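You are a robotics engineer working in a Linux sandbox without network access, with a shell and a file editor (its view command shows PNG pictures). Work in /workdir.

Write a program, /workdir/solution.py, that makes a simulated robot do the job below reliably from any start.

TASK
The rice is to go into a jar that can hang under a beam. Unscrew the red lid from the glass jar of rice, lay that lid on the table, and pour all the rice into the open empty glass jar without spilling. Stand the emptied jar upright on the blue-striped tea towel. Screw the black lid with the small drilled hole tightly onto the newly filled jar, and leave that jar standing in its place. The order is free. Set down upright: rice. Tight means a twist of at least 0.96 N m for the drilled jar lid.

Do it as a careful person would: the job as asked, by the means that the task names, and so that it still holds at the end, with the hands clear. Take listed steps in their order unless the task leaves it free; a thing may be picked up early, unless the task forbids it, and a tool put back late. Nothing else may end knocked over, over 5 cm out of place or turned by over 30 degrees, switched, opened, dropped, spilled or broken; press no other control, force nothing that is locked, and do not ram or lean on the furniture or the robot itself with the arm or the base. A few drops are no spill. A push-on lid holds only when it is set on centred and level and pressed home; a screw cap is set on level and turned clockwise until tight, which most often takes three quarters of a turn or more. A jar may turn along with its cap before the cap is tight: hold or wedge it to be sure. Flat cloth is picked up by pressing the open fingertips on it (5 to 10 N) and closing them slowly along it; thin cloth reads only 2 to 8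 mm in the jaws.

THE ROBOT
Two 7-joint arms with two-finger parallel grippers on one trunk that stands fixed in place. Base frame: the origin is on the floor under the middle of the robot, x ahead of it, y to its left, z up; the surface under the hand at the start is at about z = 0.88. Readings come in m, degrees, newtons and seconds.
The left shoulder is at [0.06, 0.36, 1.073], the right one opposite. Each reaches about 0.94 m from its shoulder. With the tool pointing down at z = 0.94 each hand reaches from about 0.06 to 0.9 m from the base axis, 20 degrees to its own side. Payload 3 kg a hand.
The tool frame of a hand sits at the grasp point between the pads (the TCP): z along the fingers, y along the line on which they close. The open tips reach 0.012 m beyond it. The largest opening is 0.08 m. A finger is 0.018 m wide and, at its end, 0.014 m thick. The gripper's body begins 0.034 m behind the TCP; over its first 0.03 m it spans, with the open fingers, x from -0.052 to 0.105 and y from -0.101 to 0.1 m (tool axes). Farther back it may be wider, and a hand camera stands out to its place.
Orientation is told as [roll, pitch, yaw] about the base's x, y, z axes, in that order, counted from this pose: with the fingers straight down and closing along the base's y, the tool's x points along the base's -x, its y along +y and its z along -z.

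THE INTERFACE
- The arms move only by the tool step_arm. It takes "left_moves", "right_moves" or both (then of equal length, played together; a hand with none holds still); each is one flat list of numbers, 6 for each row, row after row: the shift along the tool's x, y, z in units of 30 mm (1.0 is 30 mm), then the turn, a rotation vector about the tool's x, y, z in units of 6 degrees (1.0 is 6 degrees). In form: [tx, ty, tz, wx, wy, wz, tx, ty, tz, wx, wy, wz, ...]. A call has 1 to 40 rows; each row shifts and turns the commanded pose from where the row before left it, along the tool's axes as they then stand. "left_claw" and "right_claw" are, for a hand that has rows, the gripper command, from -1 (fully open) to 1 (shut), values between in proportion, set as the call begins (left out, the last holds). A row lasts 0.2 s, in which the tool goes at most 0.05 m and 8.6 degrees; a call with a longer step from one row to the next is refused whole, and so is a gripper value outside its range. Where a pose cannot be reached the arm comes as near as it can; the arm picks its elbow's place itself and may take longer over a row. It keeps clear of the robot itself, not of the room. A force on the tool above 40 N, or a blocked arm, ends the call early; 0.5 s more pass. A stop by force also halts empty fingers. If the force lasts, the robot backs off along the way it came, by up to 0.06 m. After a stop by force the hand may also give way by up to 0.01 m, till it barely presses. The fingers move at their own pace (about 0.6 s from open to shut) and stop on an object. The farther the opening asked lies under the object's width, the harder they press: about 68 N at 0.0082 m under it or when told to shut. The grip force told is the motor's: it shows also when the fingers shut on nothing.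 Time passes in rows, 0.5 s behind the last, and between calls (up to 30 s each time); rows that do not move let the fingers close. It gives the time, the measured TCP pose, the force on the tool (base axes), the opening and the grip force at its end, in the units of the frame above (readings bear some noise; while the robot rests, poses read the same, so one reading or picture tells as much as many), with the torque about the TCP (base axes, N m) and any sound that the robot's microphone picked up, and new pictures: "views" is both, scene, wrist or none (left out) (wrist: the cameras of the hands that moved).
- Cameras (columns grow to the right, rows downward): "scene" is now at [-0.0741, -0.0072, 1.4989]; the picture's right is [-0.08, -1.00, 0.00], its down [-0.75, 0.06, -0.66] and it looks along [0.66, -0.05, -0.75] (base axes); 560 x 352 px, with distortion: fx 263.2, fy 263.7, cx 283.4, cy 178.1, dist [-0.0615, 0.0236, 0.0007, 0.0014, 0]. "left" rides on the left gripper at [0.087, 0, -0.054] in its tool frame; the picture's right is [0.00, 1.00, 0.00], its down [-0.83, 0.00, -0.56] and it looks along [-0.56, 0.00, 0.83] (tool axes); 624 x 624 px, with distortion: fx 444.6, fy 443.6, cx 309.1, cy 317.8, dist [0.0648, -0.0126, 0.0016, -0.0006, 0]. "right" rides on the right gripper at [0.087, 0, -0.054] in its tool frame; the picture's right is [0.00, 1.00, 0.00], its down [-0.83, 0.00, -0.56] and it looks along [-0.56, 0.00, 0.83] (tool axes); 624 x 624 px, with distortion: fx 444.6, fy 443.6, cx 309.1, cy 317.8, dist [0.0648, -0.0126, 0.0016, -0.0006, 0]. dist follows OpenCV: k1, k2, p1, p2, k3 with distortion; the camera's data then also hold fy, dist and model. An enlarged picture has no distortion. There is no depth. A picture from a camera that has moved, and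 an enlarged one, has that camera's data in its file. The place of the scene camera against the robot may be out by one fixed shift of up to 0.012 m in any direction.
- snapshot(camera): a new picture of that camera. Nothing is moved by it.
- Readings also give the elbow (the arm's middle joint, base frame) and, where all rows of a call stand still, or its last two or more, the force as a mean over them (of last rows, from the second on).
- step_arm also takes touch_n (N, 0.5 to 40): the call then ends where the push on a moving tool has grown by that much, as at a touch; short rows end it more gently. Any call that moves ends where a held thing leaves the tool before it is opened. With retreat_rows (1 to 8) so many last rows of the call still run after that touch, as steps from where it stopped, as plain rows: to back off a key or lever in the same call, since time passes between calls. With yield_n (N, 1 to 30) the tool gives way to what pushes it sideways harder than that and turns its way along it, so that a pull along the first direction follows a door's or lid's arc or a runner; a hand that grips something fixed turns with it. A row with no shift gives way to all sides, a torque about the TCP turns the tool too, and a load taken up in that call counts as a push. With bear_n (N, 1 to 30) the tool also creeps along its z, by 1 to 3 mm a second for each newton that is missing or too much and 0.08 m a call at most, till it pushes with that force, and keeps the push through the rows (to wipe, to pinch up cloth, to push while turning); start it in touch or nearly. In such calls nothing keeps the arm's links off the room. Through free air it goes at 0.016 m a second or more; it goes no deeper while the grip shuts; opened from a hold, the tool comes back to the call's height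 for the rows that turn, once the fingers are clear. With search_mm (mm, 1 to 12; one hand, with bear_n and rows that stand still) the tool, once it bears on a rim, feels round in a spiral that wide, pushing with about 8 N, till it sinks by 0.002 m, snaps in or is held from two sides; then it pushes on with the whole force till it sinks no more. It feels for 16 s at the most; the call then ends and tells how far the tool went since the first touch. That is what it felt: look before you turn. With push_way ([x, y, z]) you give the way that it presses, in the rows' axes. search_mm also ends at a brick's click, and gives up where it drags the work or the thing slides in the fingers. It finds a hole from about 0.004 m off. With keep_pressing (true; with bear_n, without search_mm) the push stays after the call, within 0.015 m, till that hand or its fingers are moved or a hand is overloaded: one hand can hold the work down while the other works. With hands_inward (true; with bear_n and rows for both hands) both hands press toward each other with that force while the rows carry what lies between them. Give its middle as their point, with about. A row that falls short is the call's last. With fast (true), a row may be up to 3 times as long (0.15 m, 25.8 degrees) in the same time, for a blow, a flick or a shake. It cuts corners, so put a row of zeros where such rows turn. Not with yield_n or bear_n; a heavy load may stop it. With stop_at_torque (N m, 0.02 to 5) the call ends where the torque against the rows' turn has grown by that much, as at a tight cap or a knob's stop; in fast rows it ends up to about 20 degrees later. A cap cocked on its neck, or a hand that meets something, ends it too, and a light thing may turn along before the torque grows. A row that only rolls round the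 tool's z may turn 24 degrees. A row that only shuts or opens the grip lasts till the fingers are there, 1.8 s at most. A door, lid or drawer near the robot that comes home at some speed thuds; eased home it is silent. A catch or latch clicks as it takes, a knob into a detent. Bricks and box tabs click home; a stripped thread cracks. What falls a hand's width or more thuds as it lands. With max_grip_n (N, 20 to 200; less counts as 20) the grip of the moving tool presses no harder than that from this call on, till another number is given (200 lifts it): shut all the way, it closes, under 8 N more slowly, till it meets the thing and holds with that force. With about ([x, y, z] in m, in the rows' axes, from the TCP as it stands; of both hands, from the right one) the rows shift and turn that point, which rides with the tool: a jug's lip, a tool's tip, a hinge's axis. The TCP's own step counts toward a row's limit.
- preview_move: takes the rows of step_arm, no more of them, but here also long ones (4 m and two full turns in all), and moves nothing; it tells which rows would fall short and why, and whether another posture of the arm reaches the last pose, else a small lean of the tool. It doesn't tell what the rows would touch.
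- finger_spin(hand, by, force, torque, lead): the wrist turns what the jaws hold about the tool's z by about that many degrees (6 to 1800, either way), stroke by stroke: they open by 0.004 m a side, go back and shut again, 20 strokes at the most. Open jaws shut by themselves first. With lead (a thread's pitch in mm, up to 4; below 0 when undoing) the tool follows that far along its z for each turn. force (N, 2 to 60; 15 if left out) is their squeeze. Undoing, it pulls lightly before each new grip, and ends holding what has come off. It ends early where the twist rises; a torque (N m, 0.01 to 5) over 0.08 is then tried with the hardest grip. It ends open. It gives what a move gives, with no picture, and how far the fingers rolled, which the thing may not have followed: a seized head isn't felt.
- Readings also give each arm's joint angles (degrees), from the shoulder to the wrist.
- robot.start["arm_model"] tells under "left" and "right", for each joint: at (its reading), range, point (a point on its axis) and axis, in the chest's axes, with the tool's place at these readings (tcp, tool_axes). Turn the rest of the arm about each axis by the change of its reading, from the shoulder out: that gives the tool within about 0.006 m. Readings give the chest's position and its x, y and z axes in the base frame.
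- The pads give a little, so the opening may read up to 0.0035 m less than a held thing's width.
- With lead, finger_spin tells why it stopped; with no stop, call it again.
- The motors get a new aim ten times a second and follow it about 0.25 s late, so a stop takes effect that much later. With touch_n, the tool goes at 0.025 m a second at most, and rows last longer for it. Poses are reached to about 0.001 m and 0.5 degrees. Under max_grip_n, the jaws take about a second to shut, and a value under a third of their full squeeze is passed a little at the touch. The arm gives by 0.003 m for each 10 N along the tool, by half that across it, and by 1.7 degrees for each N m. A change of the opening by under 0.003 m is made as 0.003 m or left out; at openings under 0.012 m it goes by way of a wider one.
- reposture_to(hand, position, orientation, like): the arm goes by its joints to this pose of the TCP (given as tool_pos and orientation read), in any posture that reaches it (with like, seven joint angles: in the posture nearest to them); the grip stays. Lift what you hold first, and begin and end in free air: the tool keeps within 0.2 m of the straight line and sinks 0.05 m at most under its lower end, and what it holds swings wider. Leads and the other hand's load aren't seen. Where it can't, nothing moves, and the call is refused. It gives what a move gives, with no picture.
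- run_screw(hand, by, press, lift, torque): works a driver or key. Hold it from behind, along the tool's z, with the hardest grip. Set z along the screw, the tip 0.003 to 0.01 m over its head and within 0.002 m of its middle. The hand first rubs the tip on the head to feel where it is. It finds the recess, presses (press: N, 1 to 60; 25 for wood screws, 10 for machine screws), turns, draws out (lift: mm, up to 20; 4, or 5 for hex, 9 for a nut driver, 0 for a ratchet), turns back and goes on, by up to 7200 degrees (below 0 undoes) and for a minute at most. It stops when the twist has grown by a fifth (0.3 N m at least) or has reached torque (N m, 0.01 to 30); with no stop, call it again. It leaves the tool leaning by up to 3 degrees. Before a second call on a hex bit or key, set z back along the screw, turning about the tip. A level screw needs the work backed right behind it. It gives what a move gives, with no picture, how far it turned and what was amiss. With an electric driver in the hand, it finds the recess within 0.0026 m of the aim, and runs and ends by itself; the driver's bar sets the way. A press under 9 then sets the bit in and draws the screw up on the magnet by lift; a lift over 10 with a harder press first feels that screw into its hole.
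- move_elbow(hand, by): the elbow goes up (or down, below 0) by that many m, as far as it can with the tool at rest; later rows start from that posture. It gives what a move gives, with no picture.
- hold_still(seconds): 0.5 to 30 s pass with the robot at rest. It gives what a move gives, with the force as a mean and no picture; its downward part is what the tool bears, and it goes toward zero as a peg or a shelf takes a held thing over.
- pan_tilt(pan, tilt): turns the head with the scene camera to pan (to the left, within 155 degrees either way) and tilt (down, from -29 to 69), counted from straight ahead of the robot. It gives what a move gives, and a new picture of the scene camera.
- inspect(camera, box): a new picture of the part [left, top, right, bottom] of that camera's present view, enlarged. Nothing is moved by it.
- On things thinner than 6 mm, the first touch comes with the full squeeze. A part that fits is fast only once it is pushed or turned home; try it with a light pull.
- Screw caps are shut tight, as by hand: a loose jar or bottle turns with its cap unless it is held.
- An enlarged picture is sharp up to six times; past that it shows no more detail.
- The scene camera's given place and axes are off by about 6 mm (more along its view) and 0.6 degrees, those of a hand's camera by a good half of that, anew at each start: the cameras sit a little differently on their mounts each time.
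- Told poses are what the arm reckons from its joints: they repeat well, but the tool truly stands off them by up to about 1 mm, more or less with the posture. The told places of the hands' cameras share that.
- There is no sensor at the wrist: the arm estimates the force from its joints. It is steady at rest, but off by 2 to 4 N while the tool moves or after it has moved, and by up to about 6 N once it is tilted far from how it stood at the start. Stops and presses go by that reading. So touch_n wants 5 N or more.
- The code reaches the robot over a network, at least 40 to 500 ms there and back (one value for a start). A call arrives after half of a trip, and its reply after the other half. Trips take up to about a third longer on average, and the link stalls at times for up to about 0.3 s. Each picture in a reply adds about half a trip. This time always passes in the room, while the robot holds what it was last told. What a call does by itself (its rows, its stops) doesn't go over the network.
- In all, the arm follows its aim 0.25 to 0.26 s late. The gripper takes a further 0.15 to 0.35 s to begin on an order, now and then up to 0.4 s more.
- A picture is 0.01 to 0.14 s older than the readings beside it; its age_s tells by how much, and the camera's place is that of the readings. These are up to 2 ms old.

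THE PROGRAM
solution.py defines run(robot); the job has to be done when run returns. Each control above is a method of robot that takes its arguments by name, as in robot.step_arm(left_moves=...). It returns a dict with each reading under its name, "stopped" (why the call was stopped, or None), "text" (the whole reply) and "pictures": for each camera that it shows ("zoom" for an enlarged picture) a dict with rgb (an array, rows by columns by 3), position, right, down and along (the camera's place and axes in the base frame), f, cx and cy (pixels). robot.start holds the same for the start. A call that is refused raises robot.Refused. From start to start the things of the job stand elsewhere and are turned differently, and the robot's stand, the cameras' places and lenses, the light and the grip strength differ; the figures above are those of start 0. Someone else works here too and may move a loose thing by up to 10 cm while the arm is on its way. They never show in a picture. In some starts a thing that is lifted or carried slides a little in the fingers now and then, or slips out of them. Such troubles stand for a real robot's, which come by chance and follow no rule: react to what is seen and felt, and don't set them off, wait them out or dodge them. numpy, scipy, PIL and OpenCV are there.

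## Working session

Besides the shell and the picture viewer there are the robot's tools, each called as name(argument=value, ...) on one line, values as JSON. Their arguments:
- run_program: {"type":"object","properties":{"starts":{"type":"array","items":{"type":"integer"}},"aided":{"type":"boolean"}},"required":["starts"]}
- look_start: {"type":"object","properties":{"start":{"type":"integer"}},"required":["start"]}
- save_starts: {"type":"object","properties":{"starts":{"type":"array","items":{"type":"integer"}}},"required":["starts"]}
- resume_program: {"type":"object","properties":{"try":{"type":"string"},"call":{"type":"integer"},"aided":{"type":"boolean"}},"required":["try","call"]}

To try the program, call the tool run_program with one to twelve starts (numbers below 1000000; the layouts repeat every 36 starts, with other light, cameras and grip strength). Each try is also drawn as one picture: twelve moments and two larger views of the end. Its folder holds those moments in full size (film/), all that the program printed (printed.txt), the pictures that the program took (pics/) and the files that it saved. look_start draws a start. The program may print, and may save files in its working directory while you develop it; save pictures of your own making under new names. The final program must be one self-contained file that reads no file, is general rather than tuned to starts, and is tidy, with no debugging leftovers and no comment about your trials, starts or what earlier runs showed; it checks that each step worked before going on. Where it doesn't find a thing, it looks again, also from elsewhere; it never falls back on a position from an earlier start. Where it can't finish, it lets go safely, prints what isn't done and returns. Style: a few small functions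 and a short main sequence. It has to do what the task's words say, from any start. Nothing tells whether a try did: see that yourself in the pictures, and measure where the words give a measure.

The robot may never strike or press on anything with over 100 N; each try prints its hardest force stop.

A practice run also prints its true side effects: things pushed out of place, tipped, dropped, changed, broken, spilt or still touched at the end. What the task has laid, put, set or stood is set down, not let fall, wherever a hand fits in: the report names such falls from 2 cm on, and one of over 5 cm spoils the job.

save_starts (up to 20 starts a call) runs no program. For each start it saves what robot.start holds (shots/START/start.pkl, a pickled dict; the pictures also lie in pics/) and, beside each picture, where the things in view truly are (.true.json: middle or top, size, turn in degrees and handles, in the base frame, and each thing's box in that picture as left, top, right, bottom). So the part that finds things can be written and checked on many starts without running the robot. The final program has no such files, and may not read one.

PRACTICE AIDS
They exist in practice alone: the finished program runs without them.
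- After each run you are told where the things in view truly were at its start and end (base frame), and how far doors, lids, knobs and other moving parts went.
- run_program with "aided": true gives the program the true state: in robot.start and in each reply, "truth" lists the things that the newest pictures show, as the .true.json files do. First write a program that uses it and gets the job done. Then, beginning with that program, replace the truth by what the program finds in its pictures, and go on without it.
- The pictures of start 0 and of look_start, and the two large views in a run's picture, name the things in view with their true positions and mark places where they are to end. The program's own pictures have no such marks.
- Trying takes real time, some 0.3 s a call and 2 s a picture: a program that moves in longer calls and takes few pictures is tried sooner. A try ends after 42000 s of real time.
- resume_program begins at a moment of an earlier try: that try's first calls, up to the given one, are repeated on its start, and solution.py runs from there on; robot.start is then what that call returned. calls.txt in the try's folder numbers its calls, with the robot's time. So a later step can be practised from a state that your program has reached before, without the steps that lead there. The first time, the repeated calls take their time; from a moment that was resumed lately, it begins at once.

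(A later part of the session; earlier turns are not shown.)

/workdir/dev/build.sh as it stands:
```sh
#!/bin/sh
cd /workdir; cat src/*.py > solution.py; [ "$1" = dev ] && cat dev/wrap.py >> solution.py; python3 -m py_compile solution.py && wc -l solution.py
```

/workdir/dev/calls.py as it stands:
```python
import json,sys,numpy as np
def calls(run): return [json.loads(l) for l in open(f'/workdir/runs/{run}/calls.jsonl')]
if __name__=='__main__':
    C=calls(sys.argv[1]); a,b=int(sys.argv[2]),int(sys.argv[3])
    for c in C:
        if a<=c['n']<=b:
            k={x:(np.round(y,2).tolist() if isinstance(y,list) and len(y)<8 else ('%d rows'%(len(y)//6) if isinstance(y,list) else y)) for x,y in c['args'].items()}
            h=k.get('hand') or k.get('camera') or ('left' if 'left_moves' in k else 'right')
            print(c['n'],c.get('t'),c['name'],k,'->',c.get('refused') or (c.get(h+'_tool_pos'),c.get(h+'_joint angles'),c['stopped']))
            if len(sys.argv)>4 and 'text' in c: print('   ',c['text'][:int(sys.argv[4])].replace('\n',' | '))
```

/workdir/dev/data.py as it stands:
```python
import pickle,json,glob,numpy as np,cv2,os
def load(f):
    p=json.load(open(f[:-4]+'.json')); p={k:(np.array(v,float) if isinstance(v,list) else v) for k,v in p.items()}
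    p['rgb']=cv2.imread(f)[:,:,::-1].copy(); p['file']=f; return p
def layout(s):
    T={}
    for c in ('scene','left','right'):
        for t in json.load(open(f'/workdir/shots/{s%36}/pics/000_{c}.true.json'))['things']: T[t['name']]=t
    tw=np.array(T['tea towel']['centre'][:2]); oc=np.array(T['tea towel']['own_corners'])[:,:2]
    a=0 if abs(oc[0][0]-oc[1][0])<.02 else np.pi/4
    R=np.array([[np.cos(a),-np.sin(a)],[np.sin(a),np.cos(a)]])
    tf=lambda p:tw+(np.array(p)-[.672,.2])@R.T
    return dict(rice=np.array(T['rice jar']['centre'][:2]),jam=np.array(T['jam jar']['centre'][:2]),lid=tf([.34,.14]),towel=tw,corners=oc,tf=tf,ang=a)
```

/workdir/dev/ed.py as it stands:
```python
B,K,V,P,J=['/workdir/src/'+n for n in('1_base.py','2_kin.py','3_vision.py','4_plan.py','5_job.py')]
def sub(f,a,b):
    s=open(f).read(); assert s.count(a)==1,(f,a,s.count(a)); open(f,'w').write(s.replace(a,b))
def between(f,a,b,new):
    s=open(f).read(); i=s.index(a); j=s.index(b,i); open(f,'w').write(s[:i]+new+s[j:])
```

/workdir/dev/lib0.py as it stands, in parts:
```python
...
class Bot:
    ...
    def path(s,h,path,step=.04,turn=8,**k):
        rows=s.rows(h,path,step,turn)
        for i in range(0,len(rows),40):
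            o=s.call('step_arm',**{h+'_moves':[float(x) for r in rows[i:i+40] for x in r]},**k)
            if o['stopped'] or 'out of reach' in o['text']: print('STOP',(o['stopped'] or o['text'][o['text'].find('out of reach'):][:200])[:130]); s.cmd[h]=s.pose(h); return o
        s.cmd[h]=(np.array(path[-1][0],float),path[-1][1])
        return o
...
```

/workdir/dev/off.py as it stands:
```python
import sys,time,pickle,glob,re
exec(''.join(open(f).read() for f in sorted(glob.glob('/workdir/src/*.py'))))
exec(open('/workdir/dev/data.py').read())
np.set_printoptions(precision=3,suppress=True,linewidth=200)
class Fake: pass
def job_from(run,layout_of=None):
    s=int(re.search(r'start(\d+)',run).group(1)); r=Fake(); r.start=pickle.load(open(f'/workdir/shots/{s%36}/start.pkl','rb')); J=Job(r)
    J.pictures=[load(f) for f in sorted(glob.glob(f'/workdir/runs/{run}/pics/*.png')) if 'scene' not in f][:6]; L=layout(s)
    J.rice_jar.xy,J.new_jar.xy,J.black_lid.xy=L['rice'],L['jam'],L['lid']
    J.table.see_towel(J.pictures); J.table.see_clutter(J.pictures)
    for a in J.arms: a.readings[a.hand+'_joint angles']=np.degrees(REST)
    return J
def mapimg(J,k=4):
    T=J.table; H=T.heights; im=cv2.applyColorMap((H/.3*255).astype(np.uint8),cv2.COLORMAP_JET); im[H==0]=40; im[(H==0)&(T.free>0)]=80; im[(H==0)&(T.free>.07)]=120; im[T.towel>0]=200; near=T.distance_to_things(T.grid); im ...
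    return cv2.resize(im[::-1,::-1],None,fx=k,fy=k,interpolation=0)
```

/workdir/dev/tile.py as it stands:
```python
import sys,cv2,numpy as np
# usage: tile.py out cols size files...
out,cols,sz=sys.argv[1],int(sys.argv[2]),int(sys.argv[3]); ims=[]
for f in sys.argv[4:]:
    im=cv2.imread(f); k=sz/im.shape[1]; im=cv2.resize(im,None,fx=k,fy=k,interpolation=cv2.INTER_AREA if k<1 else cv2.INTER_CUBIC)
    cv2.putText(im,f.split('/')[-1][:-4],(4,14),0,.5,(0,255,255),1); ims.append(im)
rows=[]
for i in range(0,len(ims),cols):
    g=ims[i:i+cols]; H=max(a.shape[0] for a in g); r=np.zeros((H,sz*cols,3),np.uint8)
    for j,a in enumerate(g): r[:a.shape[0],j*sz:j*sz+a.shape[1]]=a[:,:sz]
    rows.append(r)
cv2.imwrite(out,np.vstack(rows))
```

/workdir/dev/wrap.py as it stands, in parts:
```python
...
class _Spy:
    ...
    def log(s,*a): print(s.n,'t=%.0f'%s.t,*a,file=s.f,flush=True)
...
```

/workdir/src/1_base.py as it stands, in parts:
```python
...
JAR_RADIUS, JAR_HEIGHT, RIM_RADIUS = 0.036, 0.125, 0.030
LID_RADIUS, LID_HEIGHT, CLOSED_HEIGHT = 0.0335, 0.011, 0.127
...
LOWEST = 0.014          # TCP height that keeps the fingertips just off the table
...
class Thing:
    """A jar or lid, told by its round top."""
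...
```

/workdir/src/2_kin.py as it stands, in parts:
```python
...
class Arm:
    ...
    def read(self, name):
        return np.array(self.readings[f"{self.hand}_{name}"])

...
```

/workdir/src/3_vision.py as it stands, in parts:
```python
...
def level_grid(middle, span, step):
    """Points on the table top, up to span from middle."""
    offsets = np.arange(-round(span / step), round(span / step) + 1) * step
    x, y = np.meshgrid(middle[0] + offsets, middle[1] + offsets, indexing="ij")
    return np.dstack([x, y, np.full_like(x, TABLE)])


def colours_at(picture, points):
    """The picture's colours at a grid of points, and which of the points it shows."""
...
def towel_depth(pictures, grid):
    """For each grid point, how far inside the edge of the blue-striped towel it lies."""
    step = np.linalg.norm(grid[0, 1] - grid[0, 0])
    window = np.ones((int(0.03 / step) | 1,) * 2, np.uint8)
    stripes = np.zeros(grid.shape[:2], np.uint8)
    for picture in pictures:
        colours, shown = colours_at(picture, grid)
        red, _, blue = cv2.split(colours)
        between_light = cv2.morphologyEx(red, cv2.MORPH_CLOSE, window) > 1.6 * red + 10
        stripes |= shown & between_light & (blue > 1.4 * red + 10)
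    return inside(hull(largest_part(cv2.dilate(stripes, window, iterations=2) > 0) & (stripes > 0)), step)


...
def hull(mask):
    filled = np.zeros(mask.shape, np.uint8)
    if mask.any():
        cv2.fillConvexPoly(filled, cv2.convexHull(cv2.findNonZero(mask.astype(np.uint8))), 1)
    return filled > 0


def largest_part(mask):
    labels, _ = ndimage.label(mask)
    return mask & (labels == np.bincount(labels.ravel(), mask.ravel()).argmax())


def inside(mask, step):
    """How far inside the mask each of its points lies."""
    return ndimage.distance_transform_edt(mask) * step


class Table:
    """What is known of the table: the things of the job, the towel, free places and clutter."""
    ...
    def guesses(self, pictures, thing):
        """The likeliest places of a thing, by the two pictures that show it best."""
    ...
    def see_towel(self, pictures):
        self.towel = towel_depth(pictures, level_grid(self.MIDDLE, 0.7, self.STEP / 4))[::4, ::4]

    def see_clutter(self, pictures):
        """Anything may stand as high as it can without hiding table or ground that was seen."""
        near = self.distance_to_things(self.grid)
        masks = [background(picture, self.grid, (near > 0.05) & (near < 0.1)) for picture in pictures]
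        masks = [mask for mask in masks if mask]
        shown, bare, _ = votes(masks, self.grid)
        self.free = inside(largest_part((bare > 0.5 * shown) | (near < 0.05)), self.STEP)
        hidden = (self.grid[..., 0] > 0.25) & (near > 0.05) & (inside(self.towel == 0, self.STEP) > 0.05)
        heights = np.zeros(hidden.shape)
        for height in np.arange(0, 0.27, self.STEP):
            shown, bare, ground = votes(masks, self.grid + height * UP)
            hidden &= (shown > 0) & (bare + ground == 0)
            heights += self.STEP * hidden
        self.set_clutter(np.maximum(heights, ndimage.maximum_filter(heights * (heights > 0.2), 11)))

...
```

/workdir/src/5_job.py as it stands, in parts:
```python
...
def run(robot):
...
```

run_program(starts=[65,74,79,80,81,82,83,86], aided=true)

```text
start 65: the program ran to its end; ended at 462 s after 250 calls; force stops 0; side effects: none; picture: runs/033_start65/film.png
truly, at the start (base frame, m): rice jar middle [0.461, -0.192, 0.942], turned -172.0 degrees; jam jar middle [0.375, 0.03, 0.942], turned 78.0 degrees; tea towel middle [0.722, 0.199, 0.881], its own corners [[0.538, 0.329, 0.882], [0.536, 0.086, 0.881], [0.897, 0.077, 0.882], [0.9, 0.32, 0.882]], 100% lying open; jar lid middle [0.461, -0.192, 1.001], turned -172.0 degrees; timber block middle [0.59, -0.21, 0.902], turned -86.0 degrees; drill driver chuck middle [0.663, -0.505, 1.098], turned to 0.0 degrees (shut 0.0, open 360.0)
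truly, at the end (base frame, m): rice jar middle [0.681, 0.234, 0.943], turned -179.0 degrees; jam jar middle [0.373, 0.03, 0.942], turned 75.0 degrees; tea towel middle [0.722, 0.199, 0.881], its own corners [[0.538, 0.329, 0.882], [0.536, 0.086, 0.881], [0.897, 0.077, 0.882], [0.9, 0.32, 0.882]], 100% lying open; gear slider middle [0.614, -0.591, 1.133], slid to 0.0 (shut 0.0, open 0.01); drill driver chuck middle [0.663, -0.505, 1.098], turned to 0.0 degrees (shut 0.0, open 360.0); drill driver direction switch middle [0.617, -0.576, 1.062], slid to 0.004 (shut -0.004, open 0.004); drill driver middle [0.61, -0.586, 1.017], turned 55.0 degrees; drill driver trigger middle [0.63, -0.563, 1.043], slid to -0.0 (shut 0.0, open 0.009)
truly, parts that move: drill driver chuck turns from 0 (shut) to 360 (open) degrees: 0 at the start, 0 to 0 on the way, 0 at the end; gear slider slides from 0 (shut) to 10 (open) mm: 0 at the start, 0 to 0 on the way, 0 at the end; drill driver direction switch slides from -4 (shut) to 4 (open) mm: 4 at the start, 4 to 4 on the way, 4 at the end; drill driver trigger slides from 0 (shut) to 9 (open) mm: -0 at the start, -0 to -0 on the way, -0 at the end; drill driver battery release turns from 0 (shut) to 10 (open) degrees: -0 at the start, -0 to -0 on the way, -0 at the end
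Done.

start 74: the program ran to its end; ended at 515 s after 262 calls; force stops 0; side effects: none; picture: runs/033_start74/film.png
truly, at the start (base frame, m): rice jar middle [0.25, 0.007, 0.942], turned 132.0 degrees; jam jar middle [0.432, 0.014, 0.942], turned 91.0 degrees; tea towel middle [0.672, 0.2, 0.881], its own corners [[0.488, 0.329, 0.882], [0.486, 0.086, 0.881], [0.847, 0.077, 0.882], [0.85, 0.32, 0.882]], 100% lying open; jar lid middle [0.25, 0.007, 1.001], turned 132.0 degrees
truly, at the end (base frame, m): rice jar middle [0.579, 0.196, 0.943], turned 133.0 degrees; jam jar middle [0.43, 0.012, 0.942], turned 88.0 degrees; tea towel middle [0.672, 0.2, 0.881], its own corners [[0.488, 0.329, 0.882], [0.486, 0.086, 0.881], [0.847, 0.077, 0.882], [0.85, 0.32, 0.882]], 100% lying open; gear slider middle [0.564, -0.59, 1.133], slid to 0.0 (shut 0.0, open 0.01); drill driver chuck middle [0.613, -0.505, 1.098], turned to 0.0 degrees (shut 0.0, open 360.0); drill driver middle [0.56, -0.586, 1.017], turned 55.0 degrees; battery pack middle [0.574, -0.573, 0.906], turned 53.0 degrees; drill driver battery release middle [0.602, -0.524, 0.91], turned to -0.0 degrees (shut 0.0, open 10.0)
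truly, parts that move: drill driver chuck turns from 0 (shut) to 360 (open) degrees: 0 at the start, 0 to 0 on the way, 0 at the end; drill driver battery release turns from 0 (shut) to 10 (open) degrees: -0 at the start, -0 to -0 on the way, -0 at the end; drill driver trigger slides from 0 (shut) to 9 (open) mm: -0 at the start, -0 to -0 on the way, -0 at the end; gear slider slides from 0 (shut) to 10 (open) mm: 0 at the start, 0 to 0 on the way, 0 at the end; drill driver direction switch slides from -4 (shut) to 4 (open) mm: 4 at the start, 4 to 4 on the way, 4 at the end
Done.

start 79: the program ran to its end; ended at 501 s after 238 calls; force stops 0; side effects: none; picture: runs/033_start79/film.png
truly, at the start (base frame, m): rice jar middle [0.406, -0.298, 0.942], turned -76.0 degrees; jam jar middle [0.573, -0.011, 0.942], turned 88.0 degrees; tea towel middle [0.822, 0.25, 0.881], its own corners [[0.638, 0.379, 0.882], [0.636, 0.136, 0.881], [0.997, 0.127, 0.882], [1.0, 0.37, 0.882]], 100% lying open; jar lid middle [0.406, -0.298, 1.001], turned -76.0 degrees; drill driver chuck middle [0.763, -0.455, 1.098], turned to 0.0 degrees (shut 0.0, open 360.0); drilled jar lid middle [0.49, 0.19, 0.885], turned -90.0 degrees; drill driver direction switch middle [0.718, -0.526, 1.062], slid to 0.004 (shut -0.004, open 0.004); drill driver trigger middle [0.73, -0.513, 1.043], slid to -0.0 (shut 0.0, open 0.009); drill driver middle [0.71, -0.536, 1.017], turned 55.0 degrees; wood screw middle [0.653, -0.35, 0.887], turned -29.0 degrees; wood screw middle [0.664, -0.349, 0.887], turned 16.0 degrees
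truly, at the end (base frame, m): rice jar middle [0.733, 0.246, 0.944], turned -46.0 degrees; jam jar middle [0.571, -0.01, 0.942], turned 85.0 degrees; tea towel middle [0.822, 0.25, 0.881], its own corners [[0.638, 0.379, 0.882], [0.636, 0.136, 0.881], [0.997, 0.127, 0.882], [1.0, 0.37, 0.882]], 100% lying open; gear slider middle [0.714, -0.54, 1.133], slid to 0.0 (shut 0.0, open 0.01); drill driver direction switch middle [0.718, -0.526, 1.062], slid to 0.004 (shut -0.004, open 0.004); drill driver middle [0.71, -0.536, 1.017], turned 55.0 degrees; drill driver chuck middle [0.763, -0.455, 1.098], turned to 0.0 degrees (shut 0.0, open 360.0); drill driver trigger middle [0.73, -0.513, 1.043], slid to -0.0 (shut 0.0, open 0.009)
truly, parts that move: drill driver chuck turns from 0 (shut) to 360 (open) degrees: 0 at the start, 0 to 0 on the way, 0 at the end; drill driver direction switch slides from -4 (shut) to 4 (open) mm: 4 at the start, 4 to 4 on the way, 4 at the end; drill driver trigger slides from 0 (shut) to 9 (open) mm: -0 at the start, -0 to -0 on the way, -0 at the end; gear slider slides from 0 (shut) to 10 (open) mm: 0 at the start, 0 to 0 on the way, 0 at the end; drill driver battery release turns from 0 (shut) to 10 (open) degrees: -0 at the start, -0 to -0 on the way, -0 at the end
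Done.

start 80: the program ran to its end; ended at 445 s after 240 calls; force stops 0; side effects: none; picture: runs/033_start80/film.png
truly, at the start (base frame, m): rice jar middle [0.232, -0.047, 0.942], turned -163.0 degrees; jam jar middle [0.506, 0.05, 0.942], turned -35.0 degrees; tea towel middle [0.672, 0.25, 0.881], its own corners [[0.488, 0.379, 0.882], [0.486, 0.136, 0.881], [0.847, 0.127, 0.882], [0.85, 0.37, 0.882]], 100% lying open; jar lid middle [0.232, -0.047, 1.001], turned -163.0 degrees; drill driver chuck middle [0.613, -0.455, 1.098], turned to 0.0 degrees (shut 0.0, open 360.0); timber block middle [0.54, -0.16, 0.902], turned -86.0 degrees; wood screw middle [0.514, -0.349, 0.887], turned 16.0 degrees; wood screw middle [0.503, -0.35, 0.887], turned -29.0 degrees; wood screw middle [0.547, -0.349, 0.887], turned 166.0 degrees; drill driver trigger middle [0.58, -0.513, 1.043], slid to -0.0 (shut 0.0, open 0.009); wood screw middle [0.529, -0.35, 0.887], turned -19.0 degrees; screw tin middle [0.53, -0.35, 0.888], turned -90.0 degrees
truly, at the end (base frame, m): rice jar middle [0.636, 0.246, 0.943], turned -101.0 degrees; jam jar middle [0.506, 0.051, 0.942], turned -36.0 degrees; tea towel middle [0.672, 0.25, 0.881], its own corners [[0.488, 0.379, 0.882], [0.486, 0.136, 0.881], [0.847, 0.127, 0.882], [0.85, 0.37, 0.882]], 100% lying open; gear slider middle [0.564, -0.54, 1.133], slid to 0.0 (shut 0.0, open 0.01); drill driver direction switch middle [0.568, -0.526, 1.062], slid to 0.004 (shut -0.004, open 0.004); drill driver chuck middle [0.613, -0.455, 1.098], turned to 0.0 degrees (shut 0.0, open 360.0); drill driver middle [0.56, -0.536, 1.017], turned 55.0 degrees; drill driver trigger middle [0.58, -0.513, 1.043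], slid to -0.0 (shut 0.0, open 0.009); battery pack middle [0.574, -0.523, 0.906], turned 53.0 degrees
truly, parts that move: drill driver chuck turns from 0 (shut) to 360 (open) degrees: 0 at the start, 0 to 0 on the way, 0 at the end; drill driver trigger slides from 0 (shut) to 9 (open) mm: -0 at the start, -0 to -0 on the way, -0 at the end; drill driver battery release turns from 0 (shut) to 10 (open) degrees: -0 at the start, -0 to -0 on the way, -0 at the end; drill driver direction switch slides from -4 (shut) to 4 (open) mm: 4 at the start, 4 to 4 on the way, 4 at the end; gear slider slides from 0 (shut) to 10 (open) mm: 0 at the start, 0 to 0 on the way, 0 at the end
Done.

start 81: the program ran to its end; ended at 526 s after 231 calls; force stops 0; side effects: none; picture: runs/033_start81/film.png
truly, at the start (base frame, m): rice jar middle [0.396, -0.384, 0.942], turned 161.0 degrees; jam jar middle [0.505, 0.024, 0.942], turned 62.0 degrees; tea towel middle [0.772, 0.199, 0.881], its own corners [[0.588, 0.329, 0.882], [0.586, 0.086, 0.881], [0.947, 0.077, 0.882], [0.95, 0.32, 0.882]], 100% lying open; drill driver chuck middle [0.713, -0.505, 1.098], turned to 0.0 degrees (shut 0.0, open 360.0); drill driver direction switch middle [0.667, -0.576, 1.062], slid to 0.004 (shut -0.004, open 0.004); jar lid middle [0.396, -0.384, 1.001], turned 161.0 degrees; drill driver trigger middle [0.68, -0.563, 1.043], slid to -0.0 (shut 0.0, open 0.009); drill driver middle [0.66, -0.586, 1.017], turned 55.0 degrees; wood screw middle [0.614, -0.4, 0.887], turned 16.0 degrees; wood screw middle [0.603, -0.401, 0.887], turned -29.0 degrees; timber block middle [0.64, -0.21, 0.902], turned -86.0 degrees; wood screw middle [0.628, -0.401, 0.887],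 turned -19.0 degrees; wood screw middle [0.646, -0.4, 0.887], turned 166.0 degrees
truly, at the end (base frame, m): rice jar middle [0.68, 0.194, 0.943], turned 165.0 degrees; jam jar middle [0.504, 0.025, 0.942], turned 59.0 degrees; tea towel middle [0.772, 0.199, 0.881], its own corners [[0.588, 0.329, 0.882], [0.586, 0.086, 0.881], [0.947, 0.077, 0.882], [0.95, 0.32, 0.882]], 100% lying open; gear slider middle [0.664, -0.591, 1.133], slid to 0.0 (shut 0.0, open 0.01); drill driver direction switch middle [0.667, -0.576, 1.062], slid to 0.004 (shut -0.004, open 0.004); drill driver chuck middle [0.713, -0.505, 1.098], turned to 0.0 degrees (shut 0.0, open 360.0); drill driver middle [0.66, -0.586, 1.017], turned 55.0 degrees; drill driver trigger middle [0.68, -0.563, 1.043], slid to -0.0 (shut 0.0, open 0.009)
truly, parts that move: drill driver chuck turns from 0 (shut) to 360 (open) degrees: 0 at the start, 0 to 0 on the way, 0 at the end; drill driver direction switch slides from -4 (shut) to 4 (open) mm: 4 at the start, 4 to 4 on the way, 4 at the end; drill driver trigger slides from 0 (shut) to 9 (open) mm: -0 at the start, -0 to -0 on the way, -0 at the end; gear slider slides from 0 (shut) to 10 (open) mm: 0 at the start, 0 to 0 on the way, 0 at the end; drill driver battery release turns from 0 (shut) to 10 (open) degrees: -0 at the start, -0 to -0 on the way, -0 at the end
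Done.

start 82: the program ran to its end; ended at 525 s after 284 calls; force stops 0; side effects: none; picture: runs/033_start82/film.png
truly, at the start (base frame, m): rice jar middle [0.41, -0.223, 0.942], turned 135.0 degrees; jam jar middle [0.464, -0.092, 0.942], turned -175.0 degrees; tea towel middle [0.722, 0.249, 0.881], its own corners [[0.538, 0.379, 0.882], [0.536, 0.136, 0.881], [0.897, 0.127, 0.882], [0.9, 0.37, 0.882]], 100% lying open; jar lid middle [0.41, -0.223, 1.001], turned 135.0 degrees; drill driver chuck middle [0.663, -0.455, 1.098], turned to 0.0 degrees (shut 0.0, open 360.0); timber block middle [0.59, -0.16, 0.902], turned -86.0 degrees
truly, at the end (base frame, m): rice jar middle [0.695, 0.259, 0.943], turned -169.0 degrees; jam jar middle [0.463, -0.091, 0.942], turned -177.0 degrees; tea towel middle [0.722, 0.249, 0.881], its own corners [[0.538, 0.379, 0.882], [0.536, 0.136, 0.881], [0.897, 0.127, 0.882], [0.9, 0.37, 0.882]], 100% lying open; gear slider middle [0.614, -0.541, 1.133], slid to 0.0 (shut 0.0, open 0.01); drill driver direction switch middle [0.617, -0.526, 1.062], slid to 0.004 (shut -0.004, open 0.004); drill driver chuck middle [0.663, -0.455, 1.098], turned to 0.0 degrees (shut 0.0, open 360.0); drill driver middle [0.61, -0.536, 1.017], turned 55.0 degrees; drill driver trigger middle [0.63, -0.513, 1.043], slid to -0.0 (shut 0.0, open 0.009)
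truly, parts that move: drill driver chuck turns from 0 (shut) to 360 (open) degrees: 0 at the start, 0 to 0 on the way, 0 at the end; drill driver trigger slides from 0 (shut) to 9 (open) mm: -0 at the start, -0 to -0 on the way, -0 at the end; drill driver direction switch slides from -4 (shut) to 4 (open) mm: 4 at the start, 4 to 4 on the way, 4 at the end; gear slider slides from 0 (shut) to 10 (open) mm: 0 at the start, 0 to 0 on the way, 0 at the end; drill driver battery release turns from 0 (shut) to 10 (open) degrees: -0 at the start, -0 to -0 on the way, -0 at the end
While setting the black lid on: the black lid slipped out of the hand.
Done.

start 83: the program ran to its end; ended at 489 s after 249 calls; force stops 0; side effects: none; picture: runs/033_start83/film.png
truly, at the start (base frame, m): rice jar middle [0.425, -0.336, 0.942], turned 111.0 degrees; jam jar middle [0.416, 0.036, 0.942], turned -49.0 degrees; tea towel middle [0.722, 0.2, 0.881], its own corners [[0.538, 0.329, 0.882], [0.536, 0.086, 0.881], [0.897, 0.077, 0.882], [0.9, 0.32, 0.882]], 100% lying open; jar lid middle [0.425, -0.336, 1.001], turned 110.0 degrees; drill driver chuck middle [0.663, -0.505, 1.098], turned to 0.0 degrees (shut 0.0, open 360.0); gear slider middle [0.614, -0.59, 1.133], slid to 0.0 (shut 0.0, open 0.01); drilled jar lid middle [0.39, 0.14, 0.885], turned -90.0 degrees; timber block middle [0.59, -0.21, 0.902], turned -86.0 degrees; drill driver direction switch middle [0.618, -0.576, 1.062], slid to 0.004 (shut -0.004, open 0.004); drill driver trigger middle [0.63, -0.563, 1.043], slid to -0.0 (shut 0.0, open 0.009)
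truly, at the end (base frame, m): rice jar middle [0.625, 0.199, 0.943], turned 143.0 degrees; jam jar middle [0.412, 0.037, 0.942], turned -52.0 degrees; tea towel middle [0.722, 0.2, 0.881], its own corners [[0.538, 0.329, 0.882], [0.536, 0.086, 0.881], [0.897, 0.077, 0.882], [0.9, 0.32, 0.882]], 100% lying open; gear slider middle [0.614, -0.59, 1.133], slid to 0.0 (shut 0.0, open 0.01); drill driver chuck middle [0.663, -0.505, 1.098], turned to 0.0 degrees (shut 0.0, open 360.0); drill driver direction switch middle [0.618, -0.576, 1.062], slid to 0.004 (shut -0.004, open 0.004); drill driver middle [0.61, -0.586, 1.017], turned 55.0 degrees; drill driver trigger middle [0.63, -0.563, 1.043], slid to -0.0 (shut 0.0, open 0.009)
truly, parts that move: drill driver chuck turns from 0 (shut) to 360 (open) degrees: 0 at the start, 0 to 0 on the way, 0 at the end; gear slider slides from 0 (shut) to 10 (open) mm: 0 at the start, 0 to 0 on the way, 0 at the end; drill driver direction switch slides from -4 (shut) to 4 (open) mm: 4 at the start, 4 to 4 on the way, 4 at the end; drill driver trigger slides from 0 (shut) to 9 (open) mm: -0 at the start, -0 to -0 on the way, -0 at the end; drill driver battery release turns from 0 (shut) to 10 (open) degrees: -0 at the start, -0 to -0 on the way, -0 at the end
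Done.

start 86: the program ran to its end; ended at 166 s after 92 calls; force stops 0; side effects: none; picture: runs/033_start86/film.png
truly, at the start (base frame, m): rice jar middle [0.339, -0.274, 0.942], turned 79.0 degrees; jam jar middle [0.365, 0.074, 0.942], turned 93.0 degrees; tea towel middle [0.722, 0.25, 0.881], its own corners [[0.538, 0.379, 0.882], [0.536, 0.136, 0.881], [0.897, 0.127, 0.882], [0.9, 0.37, 0.882]], 100% lying open; jar lid middle [0.339, -0.274, 1.001], turned 79.0 degrees
truly, at the end (base frame, m): rice jar middle [0.339, -0.274, 0.942], turned 79.0 degrees; jam jar middle [0.365, 0.074, 0.942], turned 93.0 degrees; tea towel middle [0.722, 0.25, 0.881], its own corners [[0.538, 0.379, 0.882], [0.536, 0.136, 0.881], [0.897, 0.127, 0.882], [0.9, 0.37, 0.882]], 100% lying open; gear slider middle [0.614, -0.54, 1.133], slid to 0.0 (shut 0.0, open 0.01); drill driver direction switch middle [0.618, -0.526, 1.062], slid to 0.004 (shut -0.004, open 0.004); drill driver chuck middle [0.663, -0.455, 1.098], turned to 0.0 degrees (shut 0.0, open 360.0); drill driver middle [0.61, -0.536, 1.017], turned 55.0 degrees; drill driver trigger middle [0.63, -0.513, 1.043], slid to -0.0 (shut 0.0, open 0.009)
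truly, parts that move: drill driver chuck turns from 0 (shut) to 360 (open) degrees: 0 at the start, 0 to 0 on the way, 0 at the end; drill driver trigger slides from 0 (shut) to 9 (open) mm: -0 at the start, -0 to -0 on the way, -0 at the end; drill driver direction switch slides from -4 (shut) to 4 (open) mm: 4 at the start, 4 to 4 on the way, 4 at the end; gear slider slides from 0 (shut) to 10 (open) mm: 0 at the start, 0 to 0 on the way, 0 at the end
While finding the things: the towel is not to be found.
While finding the things: the towel is not to be found.
While finding the things: the towel is not to be found.
While finding the things: the towel is not to be found.
Not done: finding the things; unscrewing the red lid; laying the red lid on the table; pouring the rice; standing the emptied jar on the towel; setting the black lid on; tightening the black lid; leaving the filled jar in its place
```

```bash
cd /workdir; python3 dev/sum.py 033 | cut -c1-190
```

```text
== 033_start65 ['246', 't=455']
  cam ['[-0.1343 -5.5607 -2.    ]', '[-1.9503 -3.7033  2.    ]'] min match 0.59 errs 0 2 1 1 1 1 1 1 0 2 2 1 1 0
  slips 0,0.0/-0,0 0,0.0/0,0 0,0.0/-0,-0 0,0.0/-0,0 0,0.0/-0,0 0,0.0/1,0 0,0.0/0,0
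   191 t=350    right [0.373, 0.0292, 1.0118] F [-0.3, 1.0, -0.4] Tz 0.19 -0.14 w 0.0685 g 67.4 ght hand): it sank and bears again, or is held from two sides; the commanded 
   228 t=424    right [0.3744, 0.0314, 1.0075] F [0.6, -0.9, 1.7] Tz 0.09 -0.27 w 0.0667 g 64.3 ight hand): the torque grew by the amount asked; the commanded pose is now th
== 033_start74 ['258', 't=508']
  cam ['[ 1.7696 -0.6519 -4.    ]', '[ 2.2749 -0.7278  2.    ]'] min match 0.61 errs 1 1 1 1 1 1 1 0 1 1 1 1 5 1 1 1
  slips 0,0.0/-1,0 0,0.0/-1,-0 0,0.0/-1,0 0,0.0/-1,-0 0,0.0/-1,0 0,0.0/-0,-0 0,0.0/-0,0
   80 t=128 shift rice jar  
   242 t=478    right [0.4289, 0.0117, 1.0078] F [-1.0, 0.7, 1.3] Tz -0.59 -0.19 w 0.0679 g 68.3 ight hand): the torque grew by the amount asked; the commanded pose is now t
== 033_start79 ['235', 't=494']
  cam ['[-1.2361 -0.2221  4.    ]', '[-1.5169  3.4005  2.    ]'] min match 0.53 errs 1 2 1 0 1 1 1 0 1 1 4 1 1 0
  slips -2,0.0/0,0 -2,0.0/-0,0 -2,0.0/-1,-0 -2,0.0/-0,0 -2,0.0/-1,-0 -2,0.0/-0,0 -2,0.0/-1,0
   218 t=462    right [0.5713, -0.0092, 1.0075] F [0.5, 0.1, -0.3] Tz 0.05 -0.51 w 0.068 g 68.1 ight hand): the torque grew by the amount asked; the commanded pose is now th
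== 033_start80 ['236', 't=438']
  cam ['[-3.9599  0.3989  8.    ]', '[-3.2082  0.4498  6.    ]'] min match 0.59 errs 1 1 1 1 1 1 2 1 1 0 3 1 1 0
  slips 0,0.0/0,0 0,0.0/-1,-0 0,0.0/-0,0 0,0.0/-1,-0 0,0.0/-1,0 0,0.0/-0,0 0,0.0/-0,0
   220 t=410    right [0.5056, 0.0516, 1.0068] F [0.0, 0.5, -0.9] Tz -0.35 0.82 w 0.0666 g 67.7 ight hand): the torque grew by the amount asked; the commanded pose is now th
== 033_start81 ['227', 't=517']
  cam ['[-0.7475 -0.0152  2.    ]', '[-1.699   0.0685 -4.    ]'] min match 0.55 errs 1 3 0 1 0 1 2 2 1 2 3 1 2 1
  slips 0,0.0/2,0 2,0.0/1,-0 0,0.0/0,0 0,0.0/1,0 0,0.0/1,0 2,0.0/0,-0 2,0.0/0,0
   211 t=484    right [0.5044, 0.0252, 1.0075] F [-0.7, 0.1, 1.2] Tz -0.1 0.29 w 0.0681 g 68.5 ight hand): the torque grew by the amount asked; the commanded pose is now the
== 033_start82 ['280', 't=517']
  cam ['[ 2.464   2.2996 -2.    ]', '[-3.148  -1.3855 -2.    ]'] min match 0.55 errs 1 3 0 1 0 1 1 0 0 1 1 2 3 1 1 2
  slips 2,0.0/5,-0 4,0.0/4,0 4,0.0/5,0 4,0.0/5,-0 4,0.0/5,-0 4,0.0/5,0 4,0.0/5,0
   180 t=336    moved drilled jar lid [0.402, 0.168, 0.919] tilt 44 FREE (was [0.39, 0.19, 0.886])
   180 t=336   !! set_lid_on the black lid slipped out of the hand 
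   181 t=338    moved drilled jar lid [0.404, 0.147, 0.885] tilt 0 FREE (was [0.402, 0.168, 0.919])
   262 t=484    right [0.4615, -0.0915, 1.0074] F [-2.6, 0.2, 0.2] Tz 0.11 0.04 w 0.0674 g 67.8 ight hand): the torque grew by the amount asked; the commanded pose is now th
   sounds {'heard: thud'}
== 033_start83 ['245', 't=482']
  cam ['[ 2.3277  0.986  -0.    ]', '[-2.5841 -3.5407  2.    ]'] min match 0.54 errs 1 1 1 1 1 1 1 0 1 1 0 2 3 1 2 1
  slips 0,0.0/-0,0 2,0.0/-0,-0 2,0.0/-1,0 0,0.0/-0,-0 0,0.0/-0,-0 0,0.0/1,0 2,0.0/1,-0
   78 t=122 shift rice jar  
   198 t=390    left [0.4138, 0.0356, 1.0132] F [0.5, -1.7, 2.4] Tz 0.14 -0.01 w 0.0685 g 67.7 ft hand): it sank and bears again, or is held from two sides; the commanded po
   229 t=454    right [0.4123, 0.0387, 1.0073] F [0.5, 1.2, 0.7] Tz -0.36 0.4 w 0.068 g 68.3 ight hand): the torque grew by the amount asked; the commanded pose is now the m
== 033_start86 ['92', 't=165']
  cam [] min match 0 errs 
  slips 
   29 t=48   !! look_round the towel is not to be found 
   50 t=87   !! look_round the towel is not to be found 
   71 t=126   !! look_round the towel is not to be found 
   92 t=165   !! look_round the towel is not to be found 
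```

```bash
cd /workdir; python3 dev/calls.py 033_start82 176 182 | cut -c1-260; ls runs/033_start86/pics | grep png | head -8 | tr '\n' ' '; cat > dev/t86.py <<'E'
exec(open('/workdir/dev/off.py').read())
F=[f for f in sorted(glob.glob('runs/033_start86/pics/*.png')) if '/000' not in f][:4]
import subprocess; subprocess.run(['python3','dev/tile.py','dev/v.png','4','300',*F])
L=layout(86)
for f in F:
    c,sh=colours_at(load(f),level_grid(L['towel'],.08,.0025)); 
    if sh.mean()>.5: c=c[sh]; o=np.argsort(c[:,0]); print(f[-13:],c[o[:len(o)//6]].mean(0),c[o[len(o)//2:]].mean(0))
E
python3 dev/t86.py
```

```text
176 None snapshot {'camera': 'right'} -> (None, None, None)
177 327.3 step_arm {'right_moves': '6 rows'} -> ([0.3887, 0.19, 0.9212], [54.5, 25.6, 5.0, 106.4, -2.8, 47.8, 30.8], None)
178 329.3 step_arm {'right_moves': '7 rows', 'touch_n': 8} -> ([0.3895, 0.19, 0.8932], [54.4, 28.5, 5.0, 106.3, -3.0, 45.5, 30.9], None)
179 331.3 step_arm {'right_moves': '5 rows', 'right_claw': 1} -> ([0.3894, 0.1902, 0.8933], [54.5, 28.5, 5.0, 106.3, -3.0, 45.5, 30.9], None)
180 335.7 step_arm {'right_moves': '30 rows'} -> ([0.4125, 0.1029, 1.1458], [48.5, 3.7, 4.2, 102.7, 0.2, 73.7, 31.9], 'stopped in row 19 (right hand): the held thing left the tool; the commanded pose is now the measured one')
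181 338.0 step_arm {'right_moves': '5 rows', 'right_claw': -1} -> ([0.4127, 0.1028, 1.1461], [48.4, 3.7, 4.2, 102.8, 0.2, 73.6, 31.9], None)
182 339.8 reposture_to {'hand': 'right', 'position': [0.5, -0.07, 1.43], 'orientation': [-2.84, -24.76, 38.73], 'like': [30.05, -12.72, 3.15, 87.6, 0.15, 80.2, -4.82]} -> ([0.499, -0.0688, 1.4285], [32.7, -12.9, 0.9, 87.9, -0.4, 79.9, -4.6], None)
000_left.png 000_right.png 000_scene.png 017_left.png 023_left.png 029_right.png 037_right.png 044_left.png /017_left.png [46.433 54.23  62.963] [120.895 110.199 102.209]
/023_left.png [46.297 56.371 66.574] [131.019 119.452 110.589]
029_right.png [65.699 76.524 89.087] [150.168 142.381 136.002]
037_right.png [ 88.614  93.32  100.778] [163.781 156.719 151.252]
```

View /workdir/dev/v.png

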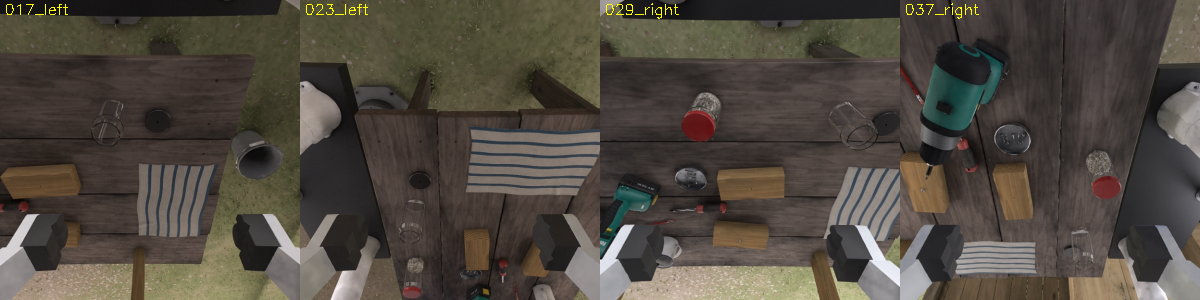

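```bash
cd /workdir; python3 - <<'E'
exec(open('/workdir/dev/ed.py').read())
sub(V,'''        red, _, blue = cv2.split(colours)
        between_light = cv2.morphologyEx(red, cv2.MORPH_CLOSE, window) > 1.6 * red + 10
        stripes |= shown & between_light & (blue > 1.4 * red + 10)
''','''        red, _, blue = cv2.split((colours + 5) / (cv2.morphologyEx(colours, cv2.MORPH_CLOSE, window) + 5))
        stripes |= shown & (red < 0.6) & (blue > 1.3 * red) & (colours[..., 2] > 1.1 * colours[..., 0])
''')
E
cat > dev/towel.py <<'E'
exec(open('/workdir/dev/off.py').read())
seen=set(); ims=[]
def rate(T,s):
    L=layout(s); m=np.zeros(T.towel.shape,np.uint8); c=((L['corners']-T.grid[0,0,:2])/.01*16).astype(np.int32)[:,::-1]; cv2.fillConvexPoly(m,np.ascontiguousarray(c),1,shift=4)
    return '%3d:%.2f/%d'%(s,(m&(T.towel>0)).sum()/m.sum(),((m==0)&(T.towel>0)).sum())
for run in sorted(glob.glob('runs/0[23]*'),reverse=True):
    s=int(re.search(r'start(\d+)',run).group(1)); F=[f for f in sorted(glob.glob(run+'/pics/*.png')) if '/000' not in f][:4]
    if s in seen or len(F)<4 or not os.path.exists(run+'/log.txt') or 'look_round' not in open(run+'/log.txt').read(): continue
    seen.add(s); T=Table([]); T.see_towel([load(f) for f in F]); print(rate(T,s),end=' ')
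print()
for s in range(36):
    T=Table([]); T.see_towel([load(f'shots/{s}/pics/000_{c}.png') for c in('left','right','scene')]); print(rate(T,s),end=' ')
E
python3 dev/towel.py
```

```text
 86:0.82/0  83:0.85/0  82:0.82/10  81:0.80/0  80:0.83/0  79:0.79/0  74:0.86/7  65:0.87/18  76:0.83/0  73:0.86/13  72:0.87/12  42:0.84/0  71:0.86/0  54:0.82/2  51:0.85/13  49:0.85/4  39:0.88/6  62:0.87/22  48:0.82/7  41:0.85/0  45:0.81/0  37:0.91/10 
  0:0.89/0   1:0.83/11   2:0.88/0   3:0.76/4   4:0.82/0   5:0.86/7   6:0.84/0   7:0.82/45   8:0.84/14   9:0.81/0  10:0.85/0  11:0.82/0  12:0.80/0  13:0.82/0  14:0.82/0  15:0.86/0  16:0.81/0  17:0.84/3  18:0.83/6  19:0.82/7  20:0.87/3  21:0.84/0  22:0.81/0  23:0.83/0  24:0.78/6  25:0.89/33  26:0.86/11  27:0.00/1189  28:0.81/22  29:0.84/7  30:0.86/0  31:0.84/7  32:0.87/22  33:0.83/0  34:0.86/10  35:0.83/11 
```

```bash
cd /workdir; python3 - <<'E'
exec(open('/workdir/dev/off.py').read())
g=level_grid((.5,-.1),.7,.0025); out=[]; window=np.ones((13,13),np.uint8)
for c in('left','right','scene'):
    colours,shown=colours_at(load(f'shots/27/pics/000_{c}.png'),g)
    red,_,blue=cv2.split((colours+5)/(cv2.morphologyEx(colours,cv2.MORPH_CLOSE,window)+5)); m=shown&(red<.6)&(blue>1.3*red)&(colours[...,2]>1.1*colours[...,0])
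    im=(colours*shown[...,None]).astype(np.uint8); im[m]=(255,0,255); out.append(im[::-1,::-1,::-1])
cv2.imwrite('dev/v.png',cv2.resize(np.hstack(out),None,fx=.75,fy=.75))
E
```

```text
(no output)
```

View /workdir/dev/v.png

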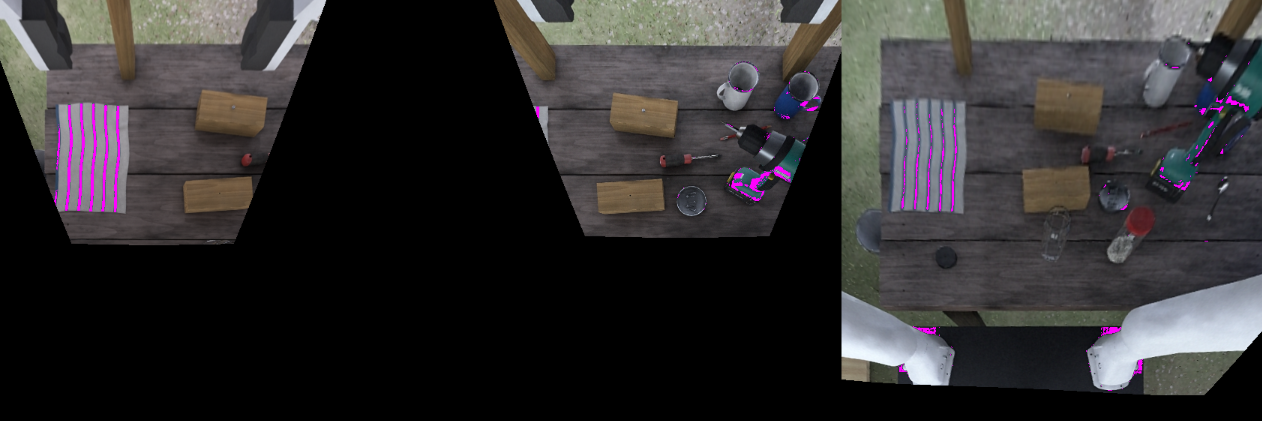

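```bash
cd /workdir; python3 - <<'E'
exec(open('/workdir/dev/ed.py').read())
between(V,'        red, _, blue = cv2.split((colours + 5)','    return inside(hull(','''        cloth = cv2.morphologyEx(colours, cv2.MORPH_CLOSE, window) + 5
        red, green, blue = cv2.split((colours + 5) / cloth)
        on_white = cloth.max(2) < 1.4 * cloth.min(2)
        stripes |= shown & on_white & (red < 0.6) & (blue > np.maximum(1.3 * red, 1.1 * green)) & (blue > 0.45)
''')
sub(V,'''    return inside(hull(largest_part(cv2.dilate(stripes, window, iterations=2) > 0) & (stripes > 0)), step)''','''    return inside(hull(largest_part(stripes > 0, cv2.dilate(stripes, window, iterations=2))), step)''')
sub(V,'''def largest_part(mask):
    labels, _ = ndimage.label(mask)
''','''def largest_part(mask, joined):
    labels, _ = ndimage.label(joined)
''')
sub(V,'''        self.free = inside(largest_part((bare > 0.5 * shown) | (near < 0.05)), self.STEP)''','''        top = (bare > 0.5 * shown) | (near < 0.05)
        self.free = inside(largest_part(top, top), self.STEP)''')
E
python3 dev/towel.py
```

```text
 86:0.82/0  83:0.88/17  82:0.82/10  81:0.80/0  80:0.83/0  79:0.79/0  74:0.86/7  65:0.87/18  76:0.83/0  73:0.86/13  72:0.87/12  42:0.84/0  71:0.86/0  54:0.82/2  51:0.85/13  49:0.85/4  39:0.88/6  62:0.87/22  48:0.82/7  41:0.85/0  45:0.81/0  37:0.91/10 
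  0:0.86/0   1:0.83/11   2:0.88/0   3:0.76/4   4:0.82/0   5:0.86/7   6:0.82/0   7:0.79/0   8:0.81/13   9:0.81/0  10:0.82/0  11:0.82/0  12:0.80/0  13:0.82/0  14:0.82/0  15:0.86/0  16:0.81/0  17:0.84/0  18:0.83/6  19:0.82/7  20:0.87/3  21:0.84/0  22:0.81/0  23:0.83/0  24:0.78/6  25:0.89/33  26:0.83/5  27:0.78/0  28:0.81/22  29:0.84/7  30:0.83/0  31:0.84/7  32:0.87/22  33:0.83/0  34:0.86/10  35:0.83/11 
```

```bash
cd /workdir; cat > dev/casts.py <<'E'
exec(open('/workdir/dev/off.py').read())
def one(run):
    s=int(re.search(r'start(\d+)',run).group(1)); F=[f for f in sorted(glob.glob(run+'/pics/*.png')) if '/000' not in f][:4]; L=layout(s); out=run[-11:]
    for gain in((1,1,1),(1.1,1,.9),(.9,1,1.1),(.65,.65,.65),(1.45,1.45,1.45)):
        pics=[load(f) for f in F]
        for p in pics: p['rgb']=(p['rgb']*np.array(gain)).clip(0,255).astype(np.float32)
        th=[Thing('r','red',CLOSED_HEIGHT),Thing('b','black',LID_HEIGHT),Thing('g','glass',JAR_HEIGHT)]; T=Table(th); o=''
        for t,k in zip(th,('rice','lid','jam')):
            G=list(T.guesses(pics,t)); i=[np.linalg.norm(g-L[k])<.03 for g in G]; o+=str(i.index(True)) if any(i) else 'X'; t.xy=L[k]
        T.see_towel(pics); T.see_clutter(pics); out+=' | %s t%.2f f%d h%d'%(o,T.towel.max(),(T.free>.07).sum(),(T.heights>.03).sum())
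    print(out,flush=True)
for r in sys.argv[1:]: one('runs/'+r)
E
export OMP_NUM_THREADS=1; python3 dev/casts.py 033_start86 033_start65 033_start79 033_start80 031_start49 031_start39 > dev/o1.txt & python3 dev/casts.py 033_start81 033_start82 033_start83 031_start54 032_start72 030_start41 > dev/o2.txt; wait; cat dev/o1.txt dev/o2.txt
```

```text
033_start86 | 000 t0.11 f1458 h703 | 000 t0.11 f1447 h717 | 000 t0.11 f1459 h714 | 000 t0.11 f1500 h690 | 000 t0.11 f1439 h712
033_start65 | 000 t0.11 f1682 h800 | 000 t0.11 f1677 h806 | 000 t0.11 f1681 h781 | 000 t0.11 f1715 h784 | 000 t0.11 f1656 h820
033_start79 | 000 t0.11 f1403 h480 | 000 t0.11 f1403 h475 | 000 t0.11 f1404 h474 | 000 t0.11 f1418 h478 | 000 t0.11 f1396 h485
033_start80 | 000 t0.11 f1648 h718 | 000 t0.11 f1647 h698 | 000 t0.11 f1647 h697 | 000 t0.11 f1675 h680 | 000 t0.11 f1522 h703
031_start49 | 000 t0.11 f1205 h113 | 000 t0.11 f1206 h113 | 000 t0.11 f1199 h114 | 000 t0.11 f1218 h107 | 000 t0.11 f1192 h116
031_start39 | 000 t0.11 f1501 h55 | 000 t0.11 f1505 h56 | 000 t0.11 f1505 h56 | 000 t0.11 f1512 h56 | 000 t0.11 f1498 h55
033_start81 | 000 t0.11 f1220 h723 | 000 t0.11 f1222 h726 | 000 t0.11 f1213 h722 | 000 t0.11 f1222 h718 | 000 t0.11 f1190 h733
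033_start82 | 000 t0.11 f1346 h764 | 000 t0.11 f1248 h793 | 000 t0.11 f1309 h735 | 000 t0.11 f1195 h637 | 000 t0.11 f1136 h686
033_start83 | 000 t0.12 f1305 h757 | 000 t0.11 f1305 h762 | 000 t0.12 f1304 h765 | 000 t0.12 f1323 h741 | 000 t0.12 f1294 h776
031_start54 | 000 t0.11 f969 h12 | 000 t0.11 f950 h12 | 000 t0.11 f959 h12 | 000 t0.11 f955 h13 | 000 t0.11 f936 h12
032_start72 | 000 t0.11 f1156 h733 | 000 t0.11 f1157 h722 | 000 t0.11 f1143 h722 | 000 t0.11 f1165 h709 | 000 t0.11 f1130 h745
030_start41 | 000 t0.11 f1704 h711 | 000 t0.11 f1696 h738 | 000 t0.11 f1721 h691 | 000 t0.11 f1722 h705 | 000 t0.11 f1690 h723
```

```bash
cd /workdir; dev/build.sh dev
```

```text
1181 solution.py
```

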